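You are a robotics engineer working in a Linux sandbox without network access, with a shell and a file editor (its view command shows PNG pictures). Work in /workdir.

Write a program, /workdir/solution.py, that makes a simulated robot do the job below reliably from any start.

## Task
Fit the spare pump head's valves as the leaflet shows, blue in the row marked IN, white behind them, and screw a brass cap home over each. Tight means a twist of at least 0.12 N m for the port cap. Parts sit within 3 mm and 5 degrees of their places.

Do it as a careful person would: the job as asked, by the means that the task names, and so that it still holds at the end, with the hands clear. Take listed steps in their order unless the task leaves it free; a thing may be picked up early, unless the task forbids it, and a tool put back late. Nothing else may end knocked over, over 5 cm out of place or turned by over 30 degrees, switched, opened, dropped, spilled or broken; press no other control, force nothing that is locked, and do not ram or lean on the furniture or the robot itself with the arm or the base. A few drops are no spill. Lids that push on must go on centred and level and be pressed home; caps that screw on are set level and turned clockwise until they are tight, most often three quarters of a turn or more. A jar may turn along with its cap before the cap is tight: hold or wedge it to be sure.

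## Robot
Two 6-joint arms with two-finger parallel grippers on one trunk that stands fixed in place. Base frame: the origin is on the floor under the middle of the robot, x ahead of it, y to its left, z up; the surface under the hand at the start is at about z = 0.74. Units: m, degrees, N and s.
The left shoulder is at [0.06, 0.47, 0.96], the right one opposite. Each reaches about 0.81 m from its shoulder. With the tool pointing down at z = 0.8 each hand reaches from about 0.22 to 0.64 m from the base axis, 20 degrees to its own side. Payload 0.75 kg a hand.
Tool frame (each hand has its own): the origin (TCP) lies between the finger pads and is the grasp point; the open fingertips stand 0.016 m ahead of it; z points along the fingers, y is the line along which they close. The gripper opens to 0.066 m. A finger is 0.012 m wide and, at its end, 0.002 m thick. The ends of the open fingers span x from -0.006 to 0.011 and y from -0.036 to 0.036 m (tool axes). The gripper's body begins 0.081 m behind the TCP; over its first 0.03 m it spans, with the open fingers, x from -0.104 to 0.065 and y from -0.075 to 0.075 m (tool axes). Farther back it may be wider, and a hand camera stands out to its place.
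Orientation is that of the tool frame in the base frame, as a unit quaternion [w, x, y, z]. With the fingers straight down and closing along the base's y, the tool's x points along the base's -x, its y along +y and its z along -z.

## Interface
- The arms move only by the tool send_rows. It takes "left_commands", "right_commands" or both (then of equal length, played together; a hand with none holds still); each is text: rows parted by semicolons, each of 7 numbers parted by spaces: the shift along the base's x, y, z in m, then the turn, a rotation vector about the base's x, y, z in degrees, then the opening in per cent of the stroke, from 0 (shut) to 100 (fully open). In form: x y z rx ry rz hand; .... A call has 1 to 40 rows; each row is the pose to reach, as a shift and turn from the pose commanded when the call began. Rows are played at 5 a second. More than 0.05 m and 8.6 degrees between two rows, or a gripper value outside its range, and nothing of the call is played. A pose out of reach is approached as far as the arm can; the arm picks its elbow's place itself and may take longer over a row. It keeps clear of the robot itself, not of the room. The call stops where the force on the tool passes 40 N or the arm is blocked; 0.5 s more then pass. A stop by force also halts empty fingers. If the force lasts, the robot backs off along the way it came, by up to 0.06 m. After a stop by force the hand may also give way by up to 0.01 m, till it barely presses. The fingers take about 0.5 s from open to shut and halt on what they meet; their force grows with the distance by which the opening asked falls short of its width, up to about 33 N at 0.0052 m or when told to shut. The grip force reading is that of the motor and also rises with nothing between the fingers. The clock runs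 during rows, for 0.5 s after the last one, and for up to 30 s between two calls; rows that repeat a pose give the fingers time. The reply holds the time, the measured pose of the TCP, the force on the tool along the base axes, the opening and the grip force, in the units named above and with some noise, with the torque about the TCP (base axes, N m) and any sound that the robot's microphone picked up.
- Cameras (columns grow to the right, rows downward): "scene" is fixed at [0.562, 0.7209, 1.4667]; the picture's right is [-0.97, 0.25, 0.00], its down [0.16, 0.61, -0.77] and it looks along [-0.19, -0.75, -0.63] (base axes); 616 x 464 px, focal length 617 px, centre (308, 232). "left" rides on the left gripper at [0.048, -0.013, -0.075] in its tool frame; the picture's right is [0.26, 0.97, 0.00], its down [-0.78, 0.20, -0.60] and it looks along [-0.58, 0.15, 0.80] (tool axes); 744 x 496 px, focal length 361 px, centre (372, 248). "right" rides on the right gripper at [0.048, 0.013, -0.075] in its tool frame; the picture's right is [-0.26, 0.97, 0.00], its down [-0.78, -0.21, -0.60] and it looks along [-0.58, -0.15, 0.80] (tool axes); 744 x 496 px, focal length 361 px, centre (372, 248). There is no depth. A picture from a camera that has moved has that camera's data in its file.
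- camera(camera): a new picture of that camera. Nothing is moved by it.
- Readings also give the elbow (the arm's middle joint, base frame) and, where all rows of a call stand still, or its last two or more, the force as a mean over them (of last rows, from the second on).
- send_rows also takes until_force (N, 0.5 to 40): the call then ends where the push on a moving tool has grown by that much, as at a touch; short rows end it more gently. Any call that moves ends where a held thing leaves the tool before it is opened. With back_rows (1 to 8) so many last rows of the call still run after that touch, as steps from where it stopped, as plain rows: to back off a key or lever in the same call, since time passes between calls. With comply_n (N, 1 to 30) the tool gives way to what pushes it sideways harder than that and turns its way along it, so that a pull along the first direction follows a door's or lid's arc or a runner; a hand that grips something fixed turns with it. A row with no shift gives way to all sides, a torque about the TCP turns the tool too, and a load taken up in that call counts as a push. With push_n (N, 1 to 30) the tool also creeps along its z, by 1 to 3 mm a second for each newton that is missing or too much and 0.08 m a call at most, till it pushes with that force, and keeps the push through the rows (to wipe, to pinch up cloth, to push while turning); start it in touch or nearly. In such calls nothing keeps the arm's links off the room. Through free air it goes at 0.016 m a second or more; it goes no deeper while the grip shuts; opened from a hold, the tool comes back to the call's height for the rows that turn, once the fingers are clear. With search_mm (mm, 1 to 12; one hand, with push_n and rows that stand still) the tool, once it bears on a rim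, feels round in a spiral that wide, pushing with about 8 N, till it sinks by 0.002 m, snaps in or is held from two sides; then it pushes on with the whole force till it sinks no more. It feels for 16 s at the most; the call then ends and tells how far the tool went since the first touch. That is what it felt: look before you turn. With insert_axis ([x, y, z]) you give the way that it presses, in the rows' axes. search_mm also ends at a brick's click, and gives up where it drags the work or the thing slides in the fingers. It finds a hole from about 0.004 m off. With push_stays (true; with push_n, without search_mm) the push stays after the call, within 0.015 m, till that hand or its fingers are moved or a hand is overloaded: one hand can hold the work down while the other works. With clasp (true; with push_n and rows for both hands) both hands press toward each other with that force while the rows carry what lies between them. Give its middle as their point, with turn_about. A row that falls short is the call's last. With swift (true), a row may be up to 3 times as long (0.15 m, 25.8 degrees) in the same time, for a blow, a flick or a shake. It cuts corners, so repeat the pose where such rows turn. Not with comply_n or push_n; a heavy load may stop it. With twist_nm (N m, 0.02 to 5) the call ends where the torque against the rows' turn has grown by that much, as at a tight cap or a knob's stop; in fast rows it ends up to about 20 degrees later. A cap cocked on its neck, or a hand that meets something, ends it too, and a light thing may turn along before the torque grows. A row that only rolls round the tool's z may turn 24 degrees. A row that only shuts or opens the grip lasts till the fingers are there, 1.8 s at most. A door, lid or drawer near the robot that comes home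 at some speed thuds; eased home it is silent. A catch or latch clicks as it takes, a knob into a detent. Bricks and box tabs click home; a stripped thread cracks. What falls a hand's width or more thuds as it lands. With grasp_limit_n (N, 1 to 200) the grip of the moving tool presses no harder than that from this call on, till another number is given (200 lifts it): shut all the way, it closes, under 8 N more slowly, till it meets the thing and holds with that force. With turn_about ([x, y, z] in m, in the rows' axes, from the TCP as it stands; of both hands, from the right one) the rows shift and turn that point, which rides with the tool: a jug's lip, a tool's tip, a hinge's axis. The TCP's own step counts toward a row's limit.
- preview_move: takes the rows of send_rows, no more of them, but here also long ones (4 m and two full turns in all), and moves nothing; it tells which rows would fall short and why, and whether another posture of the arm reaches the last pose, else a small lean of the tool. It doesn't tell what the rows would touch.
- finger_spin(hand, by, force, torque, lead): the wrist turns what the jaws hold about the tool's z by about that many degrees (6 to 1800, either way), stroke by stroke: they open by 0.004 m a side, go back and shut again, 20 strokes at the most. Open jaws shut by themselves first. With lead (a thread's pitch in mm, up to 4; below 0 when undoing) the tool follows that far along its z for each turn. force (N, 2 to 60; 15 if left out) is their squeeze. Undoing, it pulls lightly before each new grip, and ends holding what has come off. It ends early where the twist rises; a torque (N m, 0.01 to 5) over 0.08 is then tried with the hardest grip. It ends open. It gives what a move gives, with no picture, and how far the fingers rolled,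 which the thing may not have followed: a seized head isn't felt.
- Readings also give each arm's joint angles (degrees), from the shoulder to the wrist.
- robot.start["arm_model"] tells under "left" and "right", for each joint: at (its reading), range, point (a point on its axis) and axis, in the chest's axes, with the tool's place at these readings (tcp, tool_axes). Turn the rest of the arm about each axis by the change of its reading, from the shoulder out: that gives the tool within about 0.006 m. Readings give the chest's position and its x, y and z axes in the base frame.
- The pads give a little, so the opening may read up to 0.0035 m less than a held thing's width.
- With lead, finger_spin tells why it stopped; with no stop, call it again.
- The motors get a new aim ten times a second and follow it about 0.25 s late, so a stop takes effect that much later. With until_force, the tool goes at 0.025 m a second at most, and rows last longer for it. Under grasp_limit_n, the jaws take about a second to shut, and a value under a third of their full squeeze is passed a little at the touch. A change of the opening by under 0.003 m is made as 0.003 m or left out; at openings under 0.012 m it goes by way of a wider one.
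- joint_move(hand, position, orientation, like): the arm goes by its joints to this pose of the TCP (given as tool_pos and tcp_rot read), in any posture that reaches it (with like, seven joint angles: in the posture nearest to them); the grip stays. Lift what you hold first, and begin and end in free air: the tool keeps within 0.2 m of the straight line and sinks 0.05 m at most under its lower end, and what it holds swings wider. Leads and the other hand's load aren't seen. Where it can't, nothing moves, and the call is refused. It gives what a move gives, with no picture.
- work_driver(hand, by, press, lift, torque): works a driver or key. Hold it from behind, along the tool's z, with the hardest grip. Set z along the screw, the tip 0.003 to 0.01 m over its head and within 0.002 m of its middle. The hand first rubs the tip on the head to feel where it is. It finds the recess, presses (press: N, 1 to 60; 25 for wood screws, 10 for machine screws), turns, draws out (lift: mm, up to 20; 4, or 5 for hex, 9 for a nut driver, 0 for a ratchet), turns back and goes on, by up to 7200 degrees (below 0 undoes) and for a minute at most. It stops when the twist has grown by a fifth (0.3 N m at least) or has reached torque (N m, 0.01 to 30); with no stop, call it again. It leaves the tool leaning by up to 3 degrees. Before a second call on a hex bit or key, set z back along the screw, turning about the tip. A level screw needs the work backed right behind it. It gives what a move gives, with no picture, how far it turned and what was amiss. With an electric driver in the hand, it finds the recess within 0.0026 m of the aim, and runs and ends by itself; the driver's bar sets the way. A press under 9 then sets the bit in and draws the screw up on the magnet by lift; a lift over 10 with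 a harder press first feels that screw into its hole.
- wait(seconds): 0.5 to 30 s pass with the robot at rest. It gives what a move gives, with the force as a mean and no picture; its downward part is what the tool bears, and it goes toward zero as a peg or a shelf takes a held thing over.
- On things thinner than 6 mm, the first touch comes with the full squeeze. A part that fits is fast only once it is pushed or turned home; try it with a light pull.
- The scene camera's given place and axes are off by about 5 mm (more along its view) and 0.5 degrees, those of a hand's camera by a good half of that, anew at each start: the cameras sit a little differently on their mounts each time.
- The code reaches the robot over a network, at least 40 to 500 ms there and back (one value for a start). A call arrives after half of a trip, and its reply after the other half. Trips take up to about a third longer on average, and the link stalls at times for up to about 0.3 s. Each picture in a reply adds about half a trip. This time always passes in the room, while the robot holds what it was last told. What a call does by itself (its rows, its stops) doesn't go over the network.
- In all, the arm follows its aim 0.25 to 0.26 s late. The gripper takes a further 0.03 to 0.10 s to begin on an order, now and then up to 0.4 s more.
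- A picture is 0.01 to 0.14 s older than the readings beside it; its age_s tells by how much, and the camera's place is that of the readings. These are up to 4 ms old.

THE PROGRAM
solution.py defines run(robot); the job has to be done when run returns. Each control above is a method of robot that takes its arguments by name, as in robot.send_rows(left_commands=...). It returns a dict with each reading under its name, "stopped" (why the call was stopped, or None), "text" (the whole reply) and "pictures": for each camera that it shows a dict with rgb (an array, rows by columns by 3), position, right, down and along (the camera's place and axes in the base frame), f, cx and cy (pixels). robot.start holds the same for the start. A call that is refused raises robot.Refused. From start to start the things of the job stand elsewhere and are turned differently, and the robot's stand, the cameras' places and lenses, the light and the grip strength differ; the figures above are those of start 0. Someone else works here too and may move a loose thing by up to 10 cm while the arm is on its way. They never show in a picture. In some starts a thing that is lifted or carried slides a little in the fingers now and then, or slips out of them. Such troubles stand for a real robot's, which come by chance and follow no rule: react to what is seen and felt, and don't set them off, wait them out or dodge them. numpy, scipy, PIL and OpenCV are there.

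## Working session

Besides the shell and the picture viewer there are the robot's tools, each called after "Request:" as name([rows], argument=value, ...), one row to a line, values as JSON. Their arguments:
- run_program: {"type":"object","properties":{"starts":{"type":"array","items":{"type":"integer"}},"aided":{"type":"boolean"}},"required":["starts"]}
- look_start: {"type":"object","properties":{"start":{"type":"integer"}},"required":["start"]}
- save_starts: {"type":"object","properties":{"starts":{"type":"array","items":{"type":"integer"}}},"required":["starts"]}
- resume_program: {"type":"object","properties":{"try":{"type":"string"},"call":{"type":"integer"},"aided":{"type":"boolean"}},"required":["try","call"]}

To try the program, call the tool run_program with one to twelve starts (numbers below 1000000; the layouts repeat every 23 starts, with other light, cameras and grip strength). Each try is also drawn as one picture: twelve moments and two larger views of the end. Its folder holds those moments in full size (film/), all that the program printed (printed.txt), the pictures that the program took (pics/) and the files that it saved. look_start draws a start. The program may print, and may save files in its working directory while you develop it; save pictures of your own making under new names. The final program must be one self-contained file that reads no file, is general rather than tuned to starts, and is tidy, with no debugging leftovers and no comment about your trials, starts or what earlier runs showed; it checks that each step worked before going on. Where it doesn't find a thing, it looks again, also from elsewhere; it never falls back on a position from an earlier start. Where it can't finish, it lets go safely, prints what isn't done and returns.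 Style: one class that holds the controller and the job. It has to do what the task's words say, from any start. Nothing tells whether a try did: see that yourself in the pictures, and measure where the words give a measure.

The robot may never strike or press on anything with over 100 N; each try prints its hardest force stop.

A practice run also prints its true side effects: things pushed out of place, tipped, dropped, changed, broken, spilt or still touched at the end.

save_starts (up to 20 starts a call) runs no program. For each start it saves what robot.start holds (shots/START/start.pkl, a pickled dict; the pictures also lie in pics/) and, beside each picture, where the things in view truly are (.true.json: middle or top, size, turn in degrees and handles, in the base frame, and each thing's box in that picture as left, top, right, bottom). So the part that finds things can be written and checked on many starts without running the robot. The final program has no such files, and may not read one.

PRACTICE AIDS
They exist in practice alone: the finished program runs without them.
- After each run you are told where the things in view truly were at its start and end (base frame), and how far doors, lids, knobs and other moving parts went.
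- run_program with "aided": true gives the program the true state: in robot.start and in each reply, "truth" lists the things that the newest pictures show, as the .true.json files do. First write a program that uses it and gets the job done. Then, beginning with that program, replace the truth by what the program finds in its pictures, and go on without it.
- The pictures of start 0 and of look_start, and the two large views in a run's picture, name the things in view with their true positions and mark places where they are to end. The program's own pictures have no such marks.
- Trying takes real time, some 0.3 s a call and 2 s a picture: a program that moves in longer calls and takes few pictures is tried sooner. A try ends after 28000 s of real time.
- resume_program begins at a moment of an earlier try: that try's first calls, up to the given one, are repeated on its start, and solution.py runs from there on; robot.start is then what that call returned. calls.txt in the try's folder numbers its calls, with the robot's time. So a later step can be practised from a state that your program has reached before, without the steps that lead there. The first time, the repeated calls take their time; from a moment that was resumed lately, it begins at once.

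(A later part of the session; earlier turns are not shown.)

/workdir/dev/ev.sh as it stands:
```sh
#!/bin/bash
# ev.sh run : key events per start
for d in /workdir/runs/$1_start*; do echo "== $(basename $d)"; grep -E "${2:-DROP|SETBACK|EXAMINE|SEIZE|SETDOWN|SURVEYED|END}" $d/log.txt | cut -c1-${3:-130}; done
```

```bash
cd /workdir && dev/ev.sh 021 "DROP|EXAMINE|SEIZE|SETDOWN|SURVEYED|END" 100 | sed 's/ valve//; s/True/T/g; s/False/F/g'
```

```text
== 021_start18
  30 #13 SURVEYED 12 []
  51 #25 DROP blue [-2.5 -84.0 10.8]
  79 #38 EXAMINE cap F 0.23 1.06 [-280.5 -157.0 14.0] lean 60 low -0.3 F
  82 #40 EXAMINE cap F 0.25 1.03 [-282.0 -95.5 14.0] lean 58 low 4.5 F
  86 #42 EXAMINE cap F 0.26 0.99 [-364.5 41.0 14.0] lean 66 low 0.1 F
  90 #44 EXAMINE cap F 0.23 1.04 [-367.5 -41.5 14.0] lean 71 low -0.2 F
  97 #46 SURVEYED 12 []
 148 #79 EXAMINE blue T 0.58 0.71 [30.8 -91.5 9.3] lean 100 low -1.4 F
 175 #89 EXAMINE cap F 0.23 1.01 [-285.0 -98.5 14.0] lean 60 low -1.8 F
 179 #91 EXAMINE cap F 0.25 0.99 [-282.0 -158.5 14.0] lean 61 low 0.2 F
 183 #93 EXAMINE cap F 0.25 0.97 [-364.5 39.5 14.0] lean 66 low 1.0 F
 187 #95 EXAMINE cap F 0.24 1.03 [-369.0 -43.0 14.0] lean 67 low -0.6 F
 193 #97 SURVEYED 10 []
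 200 #99 EXAMINE blue T 0.61 0.71 [31.1 -91.6 9.5] lean 101 low -1.0 F
 200 #99 SEIZE right blue h-110 t-27 strain 3.4 cost 17.7
 232 #116 SETDOWN [123.2 -198.5 12.3] lean 34
 237 #118 EXAMINE blue T 0.64 1.09 [121.9 -194.8 13.0] lean 2 low 0.3 T
 273 #144 DROP white [77.7 81.5 14.3]
 304 #157 EXAMINE cap F 0.23 1.04 [-285.0 -98.5 14.0] lean 66 low 0.1 F
 308 #159 EXAMINE cap F 0.24 1.00 [-282.0 -158.5 14.0] lean 61 low -0.5 F
 312 #161 EXAMINE cap F 0.24 1.00 [-364.5 41.0 14.0] lean 65 low 3.0 F
 316 #163 EXAMINE cap F 0.24 1.03 [-369.0 -43.0 14.0] lean 60 low -0.1 F
 320 #165 EXAMINE cap T 0.77 0.98 [-61.6 -204.3 11.0] lean 2 low -0.1 T
 320 #165 SURVEYED 9 []
 402 #219 DROP cap [-3.6 -142.0 12.9]
 431 #232 EXAMINE cap T 0.63 0.71 [-6.7 -205.4 13.8] lean 105 low -4.5 F
 436 #234 EXAMINE cap F 0.23 1.03 [-285.0 -98.5 14.0] lean 12 low 3.7 F
 439 #236 EXAMINE cap F 0.25 1.01 [-282.0 -158.5 14.0] lean 61 low 0.4 F
 443 #238 EXAMINE cap F 0.24 1.00 [-364.5 39.5 14.0] lean 65 low 3.6 F
 447 #240 EXAMINE cap F 0.24 1.03 [-369.0 -43.0 14.0] lean 68 low -0.5 F
 452 #242 EXAMINE cap T 0.78 0.68 [9.9 -117.8 11.0] lean 3 low -1.3 T
 457 #244 SURVEYED 6 []
 464 #246 EXAMINE cap T 0.65 0.74 [-6.4 -205.1 13.7] lean 106 low -5.0 F
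 464 #246 SEIZE right cap h-130 t-39 strain 0.0 cost 1.5
 501 #264 SETDOWN [119.7 -200.3 14.6] lean 11
 506 #266 EXAMINE cap T 0.74 0.99 [116.9 -196.0 11.0] lean 2 low -0.8 T
 574 #307 DROP cap [103.2 -52.8 7.3]
 596 #318 SURVEYED 4 []
 604 #320 EXAMINE cap T 0.67 1.03 [135.4 -55.8 10.9] lean 179 low -2.9 F
 624 #328 SURVEYED 4 []
 630 #330 EXAMINE cap T 0.81 0.98 [135.1 -55.7 10.9] lean 179 low -3.8 F
 630 #330 SEIZE right cap h-5 t-30 strain 0.0 cost 6.0
 652 #342 SETDOWN [101.6 -128.7 15.9] lean 122
 656 #344 EXAMINE cap T 0.54 0.91 [106.5 -127.4 14.0] lean 103 low -3.2 F
 656 #344 SEIZE right cap h100 t42 strain 0.0 cost 1.6
 684 #357 SETDOWN [103.1 -127.9 13.2] lean 60
 688 #359 EXAMINE cap T 0.69 1.09 [105.8 -119.7 14.7] lean 57 low -3.1 F
 688 #359 SEIZE right cap h-60 t27 strain 0.0 cost 0.4
 710 #371 SETDOWN [145.8 -132.1 11.6] lean 4
 713 #373 EXAMINE cap T 0.82 1.03 [150.5 -136.2 11.0] lean 1 low -0.9 T
 821 #442 END 6
== 021_start4
  25 #13 SURVEYED 12 []
  42 #26 DROP blue [-123.0 -47.8 16.9]
  63 #39 EXAMINE cap F 0.17 1.01 [-369.0 41.0 14.0] lean 61 low -1.9 F
  66 #41 EXAMINE blue T 0.45 0.77 [-182.8 -47.1 9.7] lean 102 low 4.5 F
  70 #43 EXAMINE cap F 0.17 1.02 [-367.5 -44.5 14.0] lean 4 low 5.8 F
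  73 #45 EXAMINE cap F 0.18 1.03 [-420.0 99.5 14.0] lean 59 low 3.1 F
  77 #47 EXAMINE cap F 0.10 1.06 [-286.5 -169.0 14.0] lean 175 low 7.2 F
  80 #49 EXAMINE cap F 0.19 1.02 [-373.5 14.0 14.0] lean 64 low 6.4 F
  85 #51 SURVEYED 12 []
  91 #53 EXAMINE blue T 0.59 0.83 [-182.9 -47.7 9.7] lean 101 low 2.1 F
  91 #53 SEIZE left blue h-110 t-24 strain 0.1 cost 1.9
 117 #66 SETDOWN [-295.9 -235.8 11.7] lean 14
 121 #68 EXAMINE blue T 0.57 1.15 [-288.6 -232.2 13.0] lean 1 low 1.3 T
 195 #129 DROP white [47.2 -16.7 6.6]
 215 #142 EXAMINE white T 0.55 0.91 [13.4 5.1 43.7] lean 98 low 34.3 F
 223 #144 EXAMINE cap F 0.17 1.00 [-369.0 41.0 14.0] lean 63 low -2.0 F
 226 #146 EXAMINE cap F 0.16 1.03 [-369.0 -43.0 14.0] lean 5 low 5.9 F
 228 #148 EXAMINE cap F 0.18 1.03 [-420.0 99.5 14.0] lean 59 low 6.1 F
 231 #150 EXAMINE cap F 0.20 1.00 [-373.5 15.5 14.0] lean 63 low 10.2 F
 236 #152 SURVEYED 9 []
 242 #154 EXAMINE white T 0.65 0.83 [14.1 2.4 49.6] lean 100 low 40.3 F
 242 #154 SEIZE left white h115 t-39 strain 0.4 cost 2.1
 267 #166 SETDOWN [-105.3 -121.5 12.2] lean 6
 271 #168 EXAMINE white T 0.68 1.14 [-106.4 -123.2 13.0] lean 2 low 2.2 T
 295 #188 EXAMINE white T 0.61 0.64 [138.0 -2.4 13.0] lean 2 low -0.2 T
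 340 #224 DROP cap [-35.8 -140.9 10.5]
 362 #237 EXAMINE cap F 0.17 0.98 [-369.0 41.0 14.0] lean 62 low -0.7 F
 365 #239 EXAMINE cap F 0.16 1.01 [-369.0 -44.5 14.0] lean 3 low 6.3 F
 370 #241 EXAMINE cap T 0.56 0.55 [-26.3 -163.9 13.6] lean 108 low -5.2 F
 375 #243 EXAMINE cap F 0.10 1.08 [-286.5 -169.0 14.0] lean 178 low 7.4 F
 379 #245 EXAMINE cap F 0.18 1.03 [-420.0 98.0 14.0] lean 60 low 6.1 F
 382 #247 EXAMINE cap F 0.20 1.00 [-375.0 14.0 14.0] lean 62 low 10.4 F
 388 #249 SURVEYED 6 []
 392 #251 EXAMINE cap T 0.57 0.54 [-26.2 -164.1 13.7] lean 108 low -4.9 F
 392 #251 SEIZE left cap h30 t12 strain 0.0 cost 4.4
 412 #263 SETDOWN [-229.4 -223.6 12.8] lean 65
 416 #265 EXAMINE cap T 0.51 1.04 [-224.8 -223.9 14.6] lean 56 low -2.8 F
 416 #265 SEIZE left cap h-75 t27 strain 0.0 cost 0.4
 436 #277 SETDOWN [-226.6 -219.0 11.9] lean 4
 438 #279 EXAMINE cap T 0.66 1.01 [-230.7 -219.7 11.0] lean 2 low -0.5 T
 503 #321 DROP cap [83.7 -129.8 12.1]
 525 #334 EXAMINE cap F 0.23 0.88 [-369.0 41.0 14.0] lean 56 low -2.3 F
 528 #336 EXAMINE cap F 0.17 1.02 [-369.0 -44.5 14.0] lean 60 low 1.1 F
 532 #338 EXAMINE cap F 0.18 1.02 [-420.0 99.5 14.0] lean 60 low 6.0 F
 534 #340 EXAMINE cap F 0.20 1.00 [-375.0 14.0 14.0] lean 62 low 10.1 F
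 540 #342 SURVEYED 4 []
 635 #408 END 6
== 021_start6
  22 #11 SURVEYED 12 []
  41 #23 DROP blue [-114.8 50.9 20.4]
  66 #36 EXAMINE cap F 0.24 0.67 [-420.0 96.5 14.0] lean 42 low -3.6 F
  70 #38 EXAMINE cap F 0.19 1.00 [-366.0 -44.5 14.0] lean 2 low 5.0 F
  74 #40 EXAMINE cap F 0.25 0.79 [-366.0 42.5 14.0] lean 42 low -1.7 F
  76 #42 EXAMINE cap F 0.24 1.05 [-366.0 24.5 14.0] lean 56 low 6.5 F
  82 #44 SURVEYED 12 []
 172 #101 DROP white [132.0 60.7 17.1]
 200 #115 EXAMINE white F 0.30 1.34 [150.0 119.0 14.0] lean 8 low 5.1 F
 203 #117 EXAMINE white F 0.12 1.39 [208.5 48.5 14.0] lean 9 low -15.3 F
 206 #119 EXAMINE white F 0.27 2.56 [70.5 123.5 14.0] lean 94 low 49.2 F
 210 #121 EXAMINE white T 0.73 0.38 [137.7 -33.8 9.3] lean 99 low 0.2 F
 210 #121 SURVEYED 9 []
 213 #123 EXAMINE white T 0.75 0.33 [137.9 -34.2 9.4] lean 100 low 0.0 F
 213 #123 SEIZE right white h60 t39 strain 0.3 cost 3.1
 242 #136 SETDOWN [51.5 -116.1 12.8] lean 21
 249 #138 EXAMINE white T 0.74 0.87 [57.2 -121.1 13.0] lean 1 low -2.2 T
 339 #194 DROP cap [-51.7 -94.2 11.3]
 365 #207 EXAMINE cap F 0.26 0.73 [-420.0 96.5 14.0] lean 53 low -1.7 F
 369 #209 EXAMINE cap F 0.16 1.02 [-285.0 -169.0 14.0] lean 58 low 4.9 F
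 374 #211 EXAMINE cap F 0.18 1.02 [-364.5 -44.5 14.0] lean 6 low 5.1 F
 377 #213 EXAMINE cap F 0.25 0.64 [-366.0 44.0 14.0] lean 54 low -1.0 F
 380 #215 EXAMINE cap F 0.23 1.03 [-366.0 24.5 14.0] lean 57 low 6.8 F
 386 #217 SURVEYED 6 []
 458 #256 DROP cap [-21.5 -94.6 7.1]
 482 #269 EXAMINE cap F 0.28 0.74 [-420.0 96.5 14.0] lean 53 low -3.1 F
 486 #271 EXAMINE cap F 0.19 0.89 [-367.5 42.5 14.0] lean 58 low -0.4 F
 490 #273 EXAMINE cap F 0.19 1.00 [-366.0 -44.5 14.0] lean 2 low 3.2 F
 493 #275 EXAMINE cap F 0.23 1.06 [-366.0 24.5 14.0] lean 55 low 3.3 F
 499 #277 SURVEYED 4 []
 580 #328 EXAMINE cap T 0.66 1.03 [10.4 -213.9 10.8] lean 179 low -2.5 F
 596 #336 SURVEYED 1 []
 601 #338 EXAMINE cap T 0.74 1.04 [10.4 -213.8 10.9] lean 179 low -2.6 F
 601 #338 SEIZE left cap h-20 t-30 strain 0.0 cost 6.0
 625 #352 SETDOWN [-130.0 -145.7 13.4] lean 122
 630 #354 EXAMINE cap T 0.57 0.72 [-135.3 -143.3 13.7] lean 108 low -1.3 F
 630 #354 SEIZE left cap h-85 t-39 strain 0.0 cost 1.5
 662 #371 SETDOWN [34.9 -130.9 10.8] lean 18
 667 #373 EXAMINE cap T 0.76 1.02 [37.7 -130.7 11.0] lean 2 low -0.8 T
 697 #391 END 6
== 021_start9
  27 #13 SURVEYED 12 []
  58 #27 EXAMINE cap F 0.19 1.02 [-369.0 36.5 14.0] lean 4 low 2.9 F
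  61 #29 EXAMINE cap F 0.19 1.00 [-369.0 -50.5 14.0] lean 59 low 3.4 F
  65 #31 EXAMINE cap F 0.20 1.01 [-420.0 75.5 14.0] lean 57 low 12.4 F
  68 #33 EXAMINE cap F 0.18 1.04 [-385.5 0.5 14.0] lean 56 low 8.9 F
  74 #35 SURVEYED 12 []
  89 #43 DROP blue [22.7 -106.7 8.7]
 115 #56 EXAMINE cap F 0.19 1.06 [-369.0 35.0 14.0] lean 50 low -0.2 F
 118 #58 EXAMINE cap F 0.20 1.01 [-367.5 -50.5 14.0] lean 63 low 4.1 F
 122 #60 EXAMINE cap F 0.10 1.04 [-420.0 77.0 14.0] lean 54 low 7.8 F
 126 #62 EXAMINE cap F 0.13 1.04 [-283.5 -109.0 14.0] lean 53 low 2.9 F
 129 #64 EXAMINE cap F 0.17 1.03 [-384.0 2.0 14.0] lean 58 low 6.7 F
 136 #66 SURVEYED 12 []
 210 #120 DROP white [151.7 12.4 16.0]
 233 #133 EXAMINE cap F 0.19 1.04 [-369.0 35.0 14.0] lean 5 low 3.6 F
 236 #135 EXAMINE cap F 0.19 1.01 [-369.0 -50.5 14.0] lean 61 low 4.2 F
 240 #137 EXAMINE cap F 0.15 1.02 [-420.0 71.0 14.0] lean 48 low 7.0 F
 243 #139 EXAMINE cap F 0.16 1.05 [-385.5 2.0 14.0] lean 59 low 6.7 F
 249 #141 SURVEYED 9 []
 326 #195 DROP cap [9.2 -85.4 9.2]
 352 #208 EXAMINE cap F 0.19 1.01 [-369.0 -47.5 14.0] lean 6 low 6.4 F
 356 #210 EXAMINE cap F 0.19 1.05 [-369.0 35.0 14.0] lean 3 low 3.5 F
 359 #212 EXAMINE cap F 0.16 1.01 [-420.0 72.5 14.0] lean 46 low 6.3 F
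 362 #214 EXAMINE cap F 0.18 1.01 [-384.0 3.5 14.0] lean 1 low 10.3 F
 368 #216 SURVEYED 6 []
 401 #234 EXAMINE cap T 0.64 0.90 [11.6 -86.4 14.7] lean 57 low -2.0 F
 423 #244 EXAMINE cap F 0.19 1.04 [-369.0 35.0 14.0] lean 4 low 3.6 F
 426 #246 EXAMINE cap F 0.19 1.01 [-369.0 -50.5 14.0] lean 61 low 3.5 F
 429 #248 EXAMINE cap F 0.15 1.03 [-285.0 -169.0 14.0] lean 57 low 5.3 F
 434 #250 EXAMINE cap F 0.20 1.02 [-420.0 77.0 14.0] lean 57 low 12.9 F
 437 #252 EXAMINE cap F 0.16 1.03 [-385.5 2.0 14.0] lean 2 low 10.5 F
 443 #254 SURVEYED 5 []
 449 #256 EXAMINE cap T 0.62 0.90 [11.3 -86.7 14.5] lean 55 low -2.3 F
 449 #256 SEIZE left cap h-10 t-21 strain 0.0 cost 0.3
 470 #268 SETDOWN [-316.2 -242.1 13.1] lean 5
 473 #270 EXAMINE cap T 0.72 0.98 [-316.4 -242.6 11.0] lean 1 low -5.1 T
 510 #293 DROP cap [105.6 -90.1 12.9]
 535 #306 EXAMINE cap F 0.18 1.08 [-369.0 35.0 14.0] lean 51 low 0.4 F
 538 #308 EXAMINE cap F 0.19 1.01 [-369.0 -49.0 14.0] lean 58 low 1.9 F
 542 #310 EXAMINE cap F 0.16 1.02 [-285.0 -169.0 14.0] lean 56 low 5.2 F
 546 #312 EXAMINE cap F 0.15 1.05 [-387.0 2.0 14.0] lean 54 low 5.3 F
 552 #314 SURVEYED 4 []
 659 #379 END 6
```

```bash
cd /workdir && ls dev && wc -l dev/p1_vision.py dev/p2_job.py dev/main.py && cat solution.py
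```

```text
__pycache__
a1.py
a2.py
build.py
c1.py
c2.py
c3.py
c4.py
c5.py
cal1.py
cal2.pkl
cal2.py
cal3.pkl
cal3.py
cal4.py
capstat.py
ctl.py
ctx.sh
d0.pkl
d0.py
d1.py
d2.py
d3.py
dbg.py
ev.sh
exp.py
f1.py
f2.py
g1.py
g2.py
g3.py
g4.py
h1.py
h2.py
h3.py
h4.py
heads.pkl
j1.py
kin.py
l1.py
lib.py
m.py
main.py
mont.py
old_p1.py
old_p2.py
p1_vision.py
p2_job.py
pair.py
plan_test.py
plan_test2.py
poses5.pkl
t1.py
td.py
truth.py
tumb.pkl
vis.py
wrap.py
z.py
   411 dev/p1_vision.py
  1136 dev/p2_job.py
  1547 dev/main.py
  3094 total
import sys; sys.path.insert(0,'/workdir/dev')
from wrap import *
def run(robot):
    Dropper(Counting(robot)).run()
```

```bash
cd /workdir && sed -n 1,420p dev/p2_job.py
```

```text
# A part is held at "hold" above its base when it stands and at "waist" when it has fallen. It comes to rest at one
# of the leans in "rests", and "tips" are the greatest leans from which it surely falls to each but the last.
Kind = namedtuple("Kind", "name outline fallen body rests tips radius height hold waist width opening seat")
BLUE = Kind("blue valve", valve_outline, fallen_valve_outline, VALVE_BODY, (0, 100, 180), (28, 146),
            *np.array([10, 26, 20, 17, 13.5, 30, 20]) * MM)
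WHITE = BLUE._replace(name="white valve")
CAP = Kind("cap", cap_outline, fallen_cap_outline, CAP_BODY, (0, 57, 108, 180), (26, 66, 122),
           *np.array([15, 22, 15, 8, 21, 37, 33]) * MM)
CAP_RESTS, PITCH, STROKE = 37.8 * MM, 1.5 * MM, 60
TURNING_GRIP = 20

JOINTS = [0, 1, 3, 4, 5, 6]
WIDE = 0.066
TIP, WRIST = np.array([3, 0, 15.5]) * MM, np.array([0, 0, -0.2])
GAZE = np.array([-0.037, 0, 0.244])
MOUNT = np.array([[0.2561, -0.7757, -0.5767, 0.0482], [0.9667, 0.2055, 0.1528, -0.01274],
                  [0, -0.5966, 0.8026, -0.0746], [0, 0, 0, 1]])
ROBOT_FRONT = 0.166
SAFE = 0.085
SURVEY = [(-0.03, 0), (-0.12, 0), (0.06, 0), (-0.21, 0), (0.13, 0), (-0.07, -0.12), (0.03, -0.12), (0.03, 0.12),
          (-0.07, 0.12), (-0.17, 0.12), (-0.17, -0.12), (-0.29, 0)]
TILTS, ALL_TILTS = np.arange(0, 52, 3.0)[:, None], np.arange(-39, 58, 3.0)[:, None]
TURNS = np.arange(-150, 151, 5.0)
CELL, CLUTTER_HEIGHT = 3 * MM, 22 * MM
MAP = level_grid(np.arange(-0.42, 0.36, CELL), np.arange(-0.4, 0.26, CELL), 0)
PATIENCE = 12

MODEL_SPREAD = np.r_[np.array([0.7, 1, 1, 2, 2, 3, 1.5, 2, 6, 6, 0.2, 0.2, 0.2]) * RAD, [1 * MM] * 3,
                     0.012, 0.012, 0.003, 1 * RAD, [0.1 * RAD] * 3, [0.4 * MM] * 3]
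AIM_SPREAD = np.array([0.7 * RAD] * 3 + [8 * MM] * 3)
LEAD_SPREAD = np.array([0.05, 0.15, 0.1, 0.05, 0.08, 0.05, 0.03, 0.3, 0.2, 0.05, 0.1, 0.03]) * RAD
REST_SPREAD = np.array([0.15 * RAD] * 3 + [0.8 * MM] * 3)


class Setback(Exception):
    """A step did not work out."""


def wrap(angle, period=360):
    return (angle + period / 2) % period - period / 2


def yaw_of(pose):
    return np.degrees(np.arctan2(pose[1, 0], pose[0, 0]))


def lean_of(pose):
    return np.degrees(np.arccos(np.clip(pose[2, 2], -1, 1)))


def standing(point, yaw=0):
    return frame((0, 0, yaw * RAD), point)


def middle_of(part):
    return apply(part.pose, part.kind.height / 2 * UP)


def near(point, others, distance):
    return any(np.linalg.norm(point[:2] - other[:2]) < distance for other in others)


def tool_axes(heading, tilt):
    """The tool's x, y and z as rows, leaning towards a heading with the jaws level. Arrays broadcast."""
    h, t = np.broadcast_arrays(np.radians(heading), np.radians(tilt))
    y = np.stack([-np.sin(h), np.cos(h), 0 * h], -1)
    z = np.stack([np.sin(t) * np.cos(h), np.sin(t) * np.sin(h), -np.cos(t)], -1)
    return np.stack([np.cross(y, z), y, z], -2)


def tool_pose(point, heading, tilt):
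    pose = np.eye(4)
    pose[:3, :3] = tool_axes(heading, tilt).T
    pose[:3, 3] = point - pose[:3, :3] @ TIP
    return pose


def stance_of(pose):
    heading = np.arctan2(-pose[0, 1], pose[1, 1])
    tilt = np.arctan2(pose[:2, 2] @ [np.cos(heading), np.sin(heading)], -pose[2, 2])
    return apply(pose, TIP), heading / RAD, tilt / RAD


def backed_off(point, heading, tilt):
    """The place at travelling height from which the tool comes to a point along its own axis."""
    along = tool_axes(heading, tilt)[..., 2, :]
    return point + along * (SAFE - point[2]) / along[..., 2:]


def line(a, b, pace=0.03, swing=7.6):
    """Poses in even steps from a, which is left out, to b."""
    turn, shift = twist_of(inv(a) @ b)[:3], b[:3, 3] - a[:3, 3]
    count = int(max(np.linalg.norm(shift) / pace, np.linalg.norm(turn) / (swing * RAD))) + 1
    return [frame(shift=shift * share) @ a @ frame(turn * share) for share in np.arange(1, count + 1) / count]


def hand_points(opening):
    """Points on the outside of the fingers, the camera and the gripper's body, in the tool's frame."""
    finger = np.array([[-1.8, 0, 15.5], [7.9, 0, 15.5], [-1.8, 2.5, 15.5], [7.9, 2.5, 15.5], [-7, 9, 0], [11, 9, 0],
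                       [-13, 15, -15], [14, 15, -15], [-19, 22, -32], [18, 22, -32], [-29, 25, -58], [31, 25, -58]])
    body = np.array([[62, 8, -64], [62, 24, -64], [70, 24, -81], [32, 78, -76], [-32, 78, -76], [30, 75, -125],
                     [-30, 75, -125], [-104, 25, -76], [-108, 25, -111]])
    half = np.vstack([finger * MM + [0, opening / 2, 0], body * MM])
    return np.vstack([half, half * [1, -1, 1]])


def excess(value, easy, limit):
    """Nothing up to an easy value, then a cost that grows steeply and is 1 at the limit."""
    return np.maximum((value - easy) / (limit - easy), 0) ** 4


def on_plate(points, margin=0.0):
    return (np.abs(points[..., :2]) < PLATE + margin).all(-1)


def behind_head(points, eye):
    """Which points of a grid the pump head, with all its caps on, may hide from the eye."""
    hidden = [behind(points.reshape(-1, 3), eye, port, 26 * MM, 0, 56 * MM) for port in PORTS]
    return np.any(hidden, 0).reshape(points.shape[:-1]) | on_plate(points, 5 * MM)


def cell_of(points):
    """The rows and columns of the map in which points lie."""
    index = np.clip(np.round((points[..., :2] - MAP[0, 0, :2]) / CELL), 0, np.array(MAP.shape[1::-1]) - 1).astype(int)
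    return index[..., 1], index[..., 0]


def morph(mask, operation, radius):
    disc = cv2.getStructuringElement(cv2.MORPH_ELLIPSE, (2 * round(radius / CELL) + 1,) * 2)
    return cv2.morphologyEx(mask.astype(np.uint8), operation, disc) > 0


def bench_colour(view):
    """The usual logarithmic colour of the bench around the head, or None where too little of it shows."""
    points = level_grid(np.arange(-0.25, 0.22, 3 * MM), np.arange(-0.24, 0.1, 3 * MM), 0)
    colour, shown = colours_at(view, points)
    shown &= ~on_plate(points, 0.02)
    return np.median(colour[shown], 0) if shown.sum() > 200 else None


def tints(colour, bench):
    """Where colours look like each kind of part, and where like the bench (None)."""
    red, green, blue = np.moveaxis(colour - bench, -1, 0)
    warmth = red - blue
    return {None: (np.abs(warmth) < 0.11) & (red < 0.4), BLUE: warmth < -0.2,
            WHITE: (warmth > 0.12) & (warmth < 0.45) & (green > -0.3),
            CAP: (warmth > 0.45) & (green - blue > warmth / 2)}


def colour_masks(view, points, bench):
    """The tints of a grid of points, and which of the points are shown."""
    colour, shown = colours_at(view, points)
    return {kind: mask & shown for kind, mask in tints(colour, bench).items()}, shown


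def blobs(view, bench):
    """Score, kind and place of each small patch on the bench whose colour is that of a valve or a cap."""
    cell = 1.5 * MM
    points = level_grid(np.arange(-0.42, 0.36, cell), np.arange(-0.4, 0.26, cell), 14 * MM)
    masks, shown = colour_masks(view, points, bench)
    rho = np.hypot(*np.mgrid[-22:23, -22:23]) * cell
    found = []
    for kind in (BLUE, WHITE, CAP):
        disc, ring = rho < 0.9 * kind.radius, np.abs(rho - kind.radius - 11 * MM) < 3 * MM
        inside = masked_mean(masks[kind], disc)
        around = masked_mean(masks[None], ring) / (masked_mean(shown, ring) + 0.01)
        score = cv2.GaussianBlur(inside * around, (0, 0), 2)
        peaks = (score == ndimage.maximum_filter(score, 19)) & (inside > 0.35) & (around > 0.45)
        found += [(value, kind, point) for value, point in zip(score[peaks], points[peaks])]
    return found


def blobs_on_head(view, before, bench, filled):
    """Like blobs, for what lies on the head, was not there in an earlier view from the same place, and is not fitted."""
    cell = 1.5 * MM
    points = level_grid(np.arange(-0.13, 0.13, cell), np.arange(-0.11, 0.11, cell), 34 * MM)
    (colour, shown), (earlier, known) = colours_at(view, points), colours_at(before, points)
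    change = cv2.GaussianBlur(colour - earlier, (0, 0), 1.5)
    fresh = shown & known & (np.abs(change - np.median(change, (0, 1))).max(2) > 0.2)
    for port, kind in filled.items():
        fresh &= ~behind(points.reshape(-1, 3), view.pose[:3, 3], PORTS[port], kind.radius + 3 * MM, 34 * MM,
                         kind.seat + kind.height + 4 * MM).reshape(fresh.shape)
    masks, found = tints(colour, bench), []
    for kind in (BLUE, WHITE, CAP):
        score = cv2.GaussianBlur((masks[kind] & fresh).astype(np.float32), (0, 0), 0.5 * kind.radius / cell)
        peaks = (score == ndimage.maximum_filter(score, 19)) & (score > 0.25)
        found += [(value, kind, point) for value, point in zip(score[peaks], points[peaks])]
    return found


def looks_like(view, bench, kind, place):
    """Whether a part that stands here would have its own colour and the bench around it."""
    steps = np.arange(-0.06, 0.06, 1.5 * MM)
    points = level_grid(place[0] + steps, place[1] + steps, 0)
    masks, shown = colour_masks(view, points, bench)
    core, body, halo = (behind(points.reshape(-1, 3), view.pose[:3, 3], place, kind.radius + grow, 0,
                               kind.height + grow).reshape(shown.shape) for grow in (-3 * MM, 2 * MM, 7 * MM))
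    brassy = kind is WHITE and masks[CAP][body].mean() > 0.1
    return masks[kind][core].mean() > 0.35 and masks[None][halo & ~body].mean() > 0.45 and not brassy


def likely_poses(kind, point, eye):
    """The ways in which a part may lie on the bench or on the head, if its middle is seen towards a point."""
    for height in np.array([12, 21, 34, 48]) * MM:
        middle = point + (eye - point) * (height - point[2]) / (eye[2] - point[2])
        on_head = range(0, 181, 20) if on_plate(middle, 10 * MM) else ()
        for lean in kind.rests if height < 15 * MM else on_head:
            for heading in range(0, 360 if lean % 180 else 60, 15):
                yield standing(middle, heading) @ frame((0, lean * RAD, 0)) @ standing(-kind.height / 2 * UP, 30)


def size_up(view, bench, kind, point):
    """Find a part near a point, however it lies. The fit's cover tells how much of its colour it explains."""
    cell, reach = 0.7 * MM, 18
    crop = close_up(view, point, 56, cell)
    masks, glare = tints(crop.log, bench), crop.log.min(2) > 5.4
    tint = (np.where(masks[kind], 1, 0.6 * glare - 0.2) - 0.8 * masks[None]) * (crop.hidden == 0)
    tint = (tint / (np.pi * (kind.radius / cell) ** 2)).astype(np.float32)
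    maps = np.pad(oriented_edges(crop.log.mean(2)) * (crop.hidden == 0), ((0, 0), (reach, reach), (reach, reach)))
    maps = np.lib.stride_tricks.sliding_window_view(maps, (2 * reach + 1,) * 2, (1, 2))
    found = []
    for pose in likely_poses(kind, point, view.pose[:3, 3]):
        pose = inv(view.pose) @ pose
        _, _, uv, normal = in_picture(crop, kind.fallen(inv(pose)[:3, 3]), pose)
        if len(uv) >= 40:
            u, v = np.round(uv).astype(int).T
            shape = silhouette(crop, kind.body, pose)[reach:-reach, reach:-reach]
            votes = cv2.matchTemplate(tint, shape, cv2.TM_CCORR) + 2.5 * maps[direction_bin(normal), v, u].mean(0)
            peak = np.array(np.unravel_index(votes.argmax(), votes.shape))[::-1] - reach
            found.append((votes.max(), frame(shift=np.r_[peak * pose[2, 3] / crop.f, 0]) @ pose))
    fits = [SimpleNamespace(pose=standing(point), share=0, cover=0)]
    for _, pose in sorted(found, key=lambda item: -item[0])[:12]:
        for spin in (0, 30) if kind is CAP else (0,):
            fit = fit_outline(view, kind.fallen, pose @ standing(0 * UP, spin), [8 * RAD] * 3 + [3 * MM] * 3)
            cover = (silhouette(crop, kind.body, fit.pose) * tint).sum()
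            fits.append(SimpleNamespace(pose=view.pose @ fit.pose, share=fit.share, cover=cover))
    return max(fits, key=lambda fit: fit.share + 0.5 * fit.cover)


class PumpHeadJob:
    """The controller of both arms and the job that it does."""

    def __init__(self, robot):
        self.robot = robot
        self.reply = robot.start
        self.head = standing(BENCH_HEIGHT * UP)
        self.leaflet = (0, None, None)
        self.vote = 0
        self.first_views = []
        self.seen, self.bare = np.zeros((2, *MAP.shape[:2]), bool)
        self.ground, self.clearance = self.bare, np.ones(MAP.shape[:2])
        self.parts = []
        self.doubted = []
        self.filled = {}
        self.tight = set()
        self.pending = None
        self.patience = PATIENCE
        self.arms = [self.make_arm("left", 1), self.make_arm("right", -1)]
        self.busy = None

    # ---- The arms' model

    def make_arm(self, name, side):
        start = self.robot.start
        model = start["arm_model"][name]
        chest, tool = np.eye(4), np.eye(4)
        chest[:3] = np.vstack([start["chest axes"], start["chest position"]]).T
        tool[:3] = np.vstack([model["tool_axes"], model["tcp"]]).T
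        axes = np.array(model["axis"])[JOINTS] @ chest[:3, :3].T
        points = apply(chest, np.array(model["point"])[JOINTS])
        mount = np.diag([1, side, 1, 1]) @ MOUNT @ np.diag([side, 1, 1, 1])
        arm = SimpleNamespace(
            name=name, side=side, zero=np.radians(model["at"])[JOINTS], points=points,
            axes=axes / np.linalg.norm(axes, axis=1, keepdims=True), tool=nudge(twist_of(chest @ tool)),
            links=np.linalg.norm(np.diff(points[[1, 2, 4]], axis=0), axis=1), mount=nudge(twist_of(mount)),
            errors=np.zeros(26), doubt=np.diag(MODEL_SPREAD ** 2), sighted=False,
            leads=np.zeros(12), lead_doubt=np.diag(np.r_[AIM_SPREAD, LEAD_SPREAD] ** 2), opening=WIDE, held=None,
            load=None, taken=None, bench=None)
        self.read(arm)
        arm.aim = arm.reading
        return arm

    @staticmethod
    def chain(arm, q):
        """The tool's pose in the base frame at these joint angles, with the joints' axes and a point on each."""
        pose, axes, points = np.eye(4), [], []
        for axis, point, angle in zip(arm.axes, arm.points, q - arm.zero):
            axes.append(pose[:3, :3] @ axis)
            points.append(pose[:3, :3] @ point + pose[:3, 3])
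            joint = frame(axis * angle)
            joint[:3, 3] = point - joint[:3, :3] @ point
            pose = pose @ joint
        return pose @ arm.tool, np.array(axes), np.array(points)

    def levers(self, arm, q):
        """The lever of the hand's weight about each joint."""
        pose, axes, points = self.chain(arm, q)
        arms = apply(pose, [0, 0, -0.1]) - points
        return arms[:, 0] * axes[:, 1] - arms[:, 1] * axes[:, 0]

    def jacobian(self, arm, q):
        """The tool's turn and shift in its own axes for each joint."""
        pose, axes, points = self.chain(arm, q)
        return np.hstack([axes @ pose[:3, :3], np.cross(axes, pose[:3, 3] - points) @ pose[:3, :3]]).T

    def true_pose(self, arm, q=None, errors=None):
        """Where the tool truly is when the motors read q.

        The errors are: six joint offsets, four joints' bending under weight, the tool's own offset, the head's
        shift and turn, and a remainder that holds only near the last sighting.
        """
        q = arm.q if q is None else q
        e = arm.errors if errors is None else errors
        bent = q + e[:6] + np.r_[0, e[6:10], 0] * self.levers(arm, q)
        head = self.head @ frame((0, 0, e[19]), e[16:19])
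        return inv(head) @ self.chain(arm, bent)[0] @ nudge(e[10:16] + e[20:26])

    def solve(self, arm, pose, q):
        """The motor readings near q that put the tool truly at a pose."""
        for _ in range(30):
            miss = twist_of(inv(self.true_pose(arm, q)) @ pose)
            if np.abs(miss).max() < 2e-5:
                return q
            jacobian = self.jacobian(arm, q + arm.errors[:6])
            step = np.linalg.solve(jacobian.T @ jacobian + 1e-6 * np.eye(6), jacobian.T @ miss)
            q = q + step / max(1, np.abs(step).max() / 0.3)
        raise Setback("a pose is out of reach")

    def read(self, arm):
        """Take over the last reply's readings; the tool's pose sharpens the rounded joint angles."""
        def reading(key):
            return np.array(self.reply[f"{arm.name}_{key}"], float)

        w, *vector = reading("tcp_rot")
        sine = np.linalg.norm(vector)
        arm.reading = frame(np.array(vector) * 2 * np.arctan2(sine, w) / sine, reading("tool_pos"))
        q = np.radians(reading("joint angles"))[JOINTS]
        weight = 1 / np.array([0.06 * RAD] * 3 + [0.06 * MM] * 3)
        jacobian = self.jacobian(arm, q) * weight[:, None]
        miss = twist_of(inv(self.chain(arm, q)[0]) @ arm.reading) * weight
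        arm.q = q + np.linalg.solve(jacobian.T @ jacobian + np.eye(6) / (0.03 * RAD) ** 2, jacobian.T @ miss)
        arm.width = float(reading("grip_width"))

    # ---- Moving

    def lead(self, arm, q, way):
        """How far each joint's aim has to lie beyond it to move it one way (1 or -1) or to hold it (0)."""
        lever = self.levers(arm, q)
        sag = np.array([0, 2.65, 1.15, 0, 1.0, 0]) * lever
        friction = np.array([0.16, 0.45, 0.25, 0.12, 0.27, 0.2]) + np.array([0, 1.37, 0.35, 0, 0, 0]) * np.abs(lever)
        return (way * friction - sag) * RAD + way * arm.leads[:6] + arm.leads[6:]

    def learn_leads(self, arm, q, way):
        """Correct the believed aim, friction and sag by how far from q a free move has ended."""
        jacobian = self.jacobian(arm, q)
        jacobian[3:] = arm.reading[:3, :3] @ jacobian[3:]
        slope, idle = np.hstack([np.eye(6), jacobian * way, jacobian]), jacobian * (way == 0) * RAD
        arm.lead_doubt[6:, 6:] += np.diag((0.1 * LEAD_SPREAD) ** 2)
        doubt = slope @ arm.lead_doubt @ slope.T + np.diag(REST_SPREAD ** 2) + idle @ idle.T
        miss = jacobian @ (q - arm.q)
        doubt *= max(1, miss @ np.linalg.solve(doubt, miss) / 15)
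        gain = arm.lead_doubt @ slope.T @ np.linalg.inv(doubt)
        change = gain @ miss
        arm.aim = frame(shift=-change[3:6]) @ arm.aim @ frame(-change[:3])
        arm.leads += change[6:]
        arm.lead_doubt -= gain @ slope @ arm.lead_doubt

    def send(self, arm, aims, opening, **options):
        """Set the jaws, then play commanded poses. Returns why the robot stopped, or None."""
        rows = [arm.aim] if opening != arm.opening or not aims else []
        rows += [pose for a, b in zip([arm.aim] + aims, aims) for pose in line(a, b, 0.048, 8.5)]
        arm.opening = opening
        for first in range(0, len(rows), 40):
            batch = rows[first:first + 40]
            numbers = [(*pose[:3, 3] - arm.aim[:3, 3], *twist_of(pose @ inv(arm.aim))[:3] / RAD, 100 * opening / WIDE)
                       for pose in batch]
            text = ";".join(" ".join(f"{number:.5f}" for number in row) for row in numbers)
            self.reply = self.robot.send_rows(**{f"{arm.name}_commands": text}, **options)
            self.read(arm)
            arm.aim = batch[-1]
            stop = self.reply["stopped"] or ("out of reach" if "out of reach" in self.reply["text"] else None)
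            if stop:
                arm.aim = self.chain(arm, arm.q + self.lead(arm, arm.q, 0))[0]
                arm.lead_doubt[:6, :6] += np.diag(AIM_SPREAD ** 2)
                return stop
        return None

    def follow(self, arm, poses, opening=None, touching=False, **options):
        """Take the tool through true poses, leading each joint by its friction and sag."""
        q, way, aims = arm.q, np.zeros(6), []
        for pose in poses:
            goal = self.solve(arm, pose, q)
            q, way = goal, np.sign(goal - q) * (np.abs(goal - q) > 0.02 * RAD)
            aims.append(self.chain(arm, q + self.lead(arm, q, way))[0])
        stop = self.send(arm, aims, arm.opening if opening is None else opening, **options)
        if not touching:
            if stop:
                raise Setback(f"the {arm.name} arm was stopped: {stop}")
            self.learn_leads(arm, q, way)
        return stop

    def move(self, arm, pose, pace=0.03, **options):
        return self.follow(arm, line(self.true_pose(arm), pose, pace), **options)

    def settle(self, arm, pose, across=1.2 * MM, upright=1.5 * MM):
        """Move to a pose, again and again until the fingertips rest close enough to it."""
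        for _ in range(6):
            miss = apply(self.true_pose(arm), TIP) - apply(pose, TIP)
            turn = np.linalg.norm(twist_of(inv(self.true_pose(arm)) @ pose)[:3])
            if np.hypot(*miss[:2]) < across and abs(miss[2]) < upright and turn < 1 * RAD:
                return
            self.move(arm, pose, 0.015)

    def grip(self, arm, opening, **options):
        self.send(arm, [], opening, **options)

    def travel(self, arm, point, heading, tilt, opening=None):
        """Rise clear of everything and cross over to a stance, by way of stances that the arm finds easy."""
```

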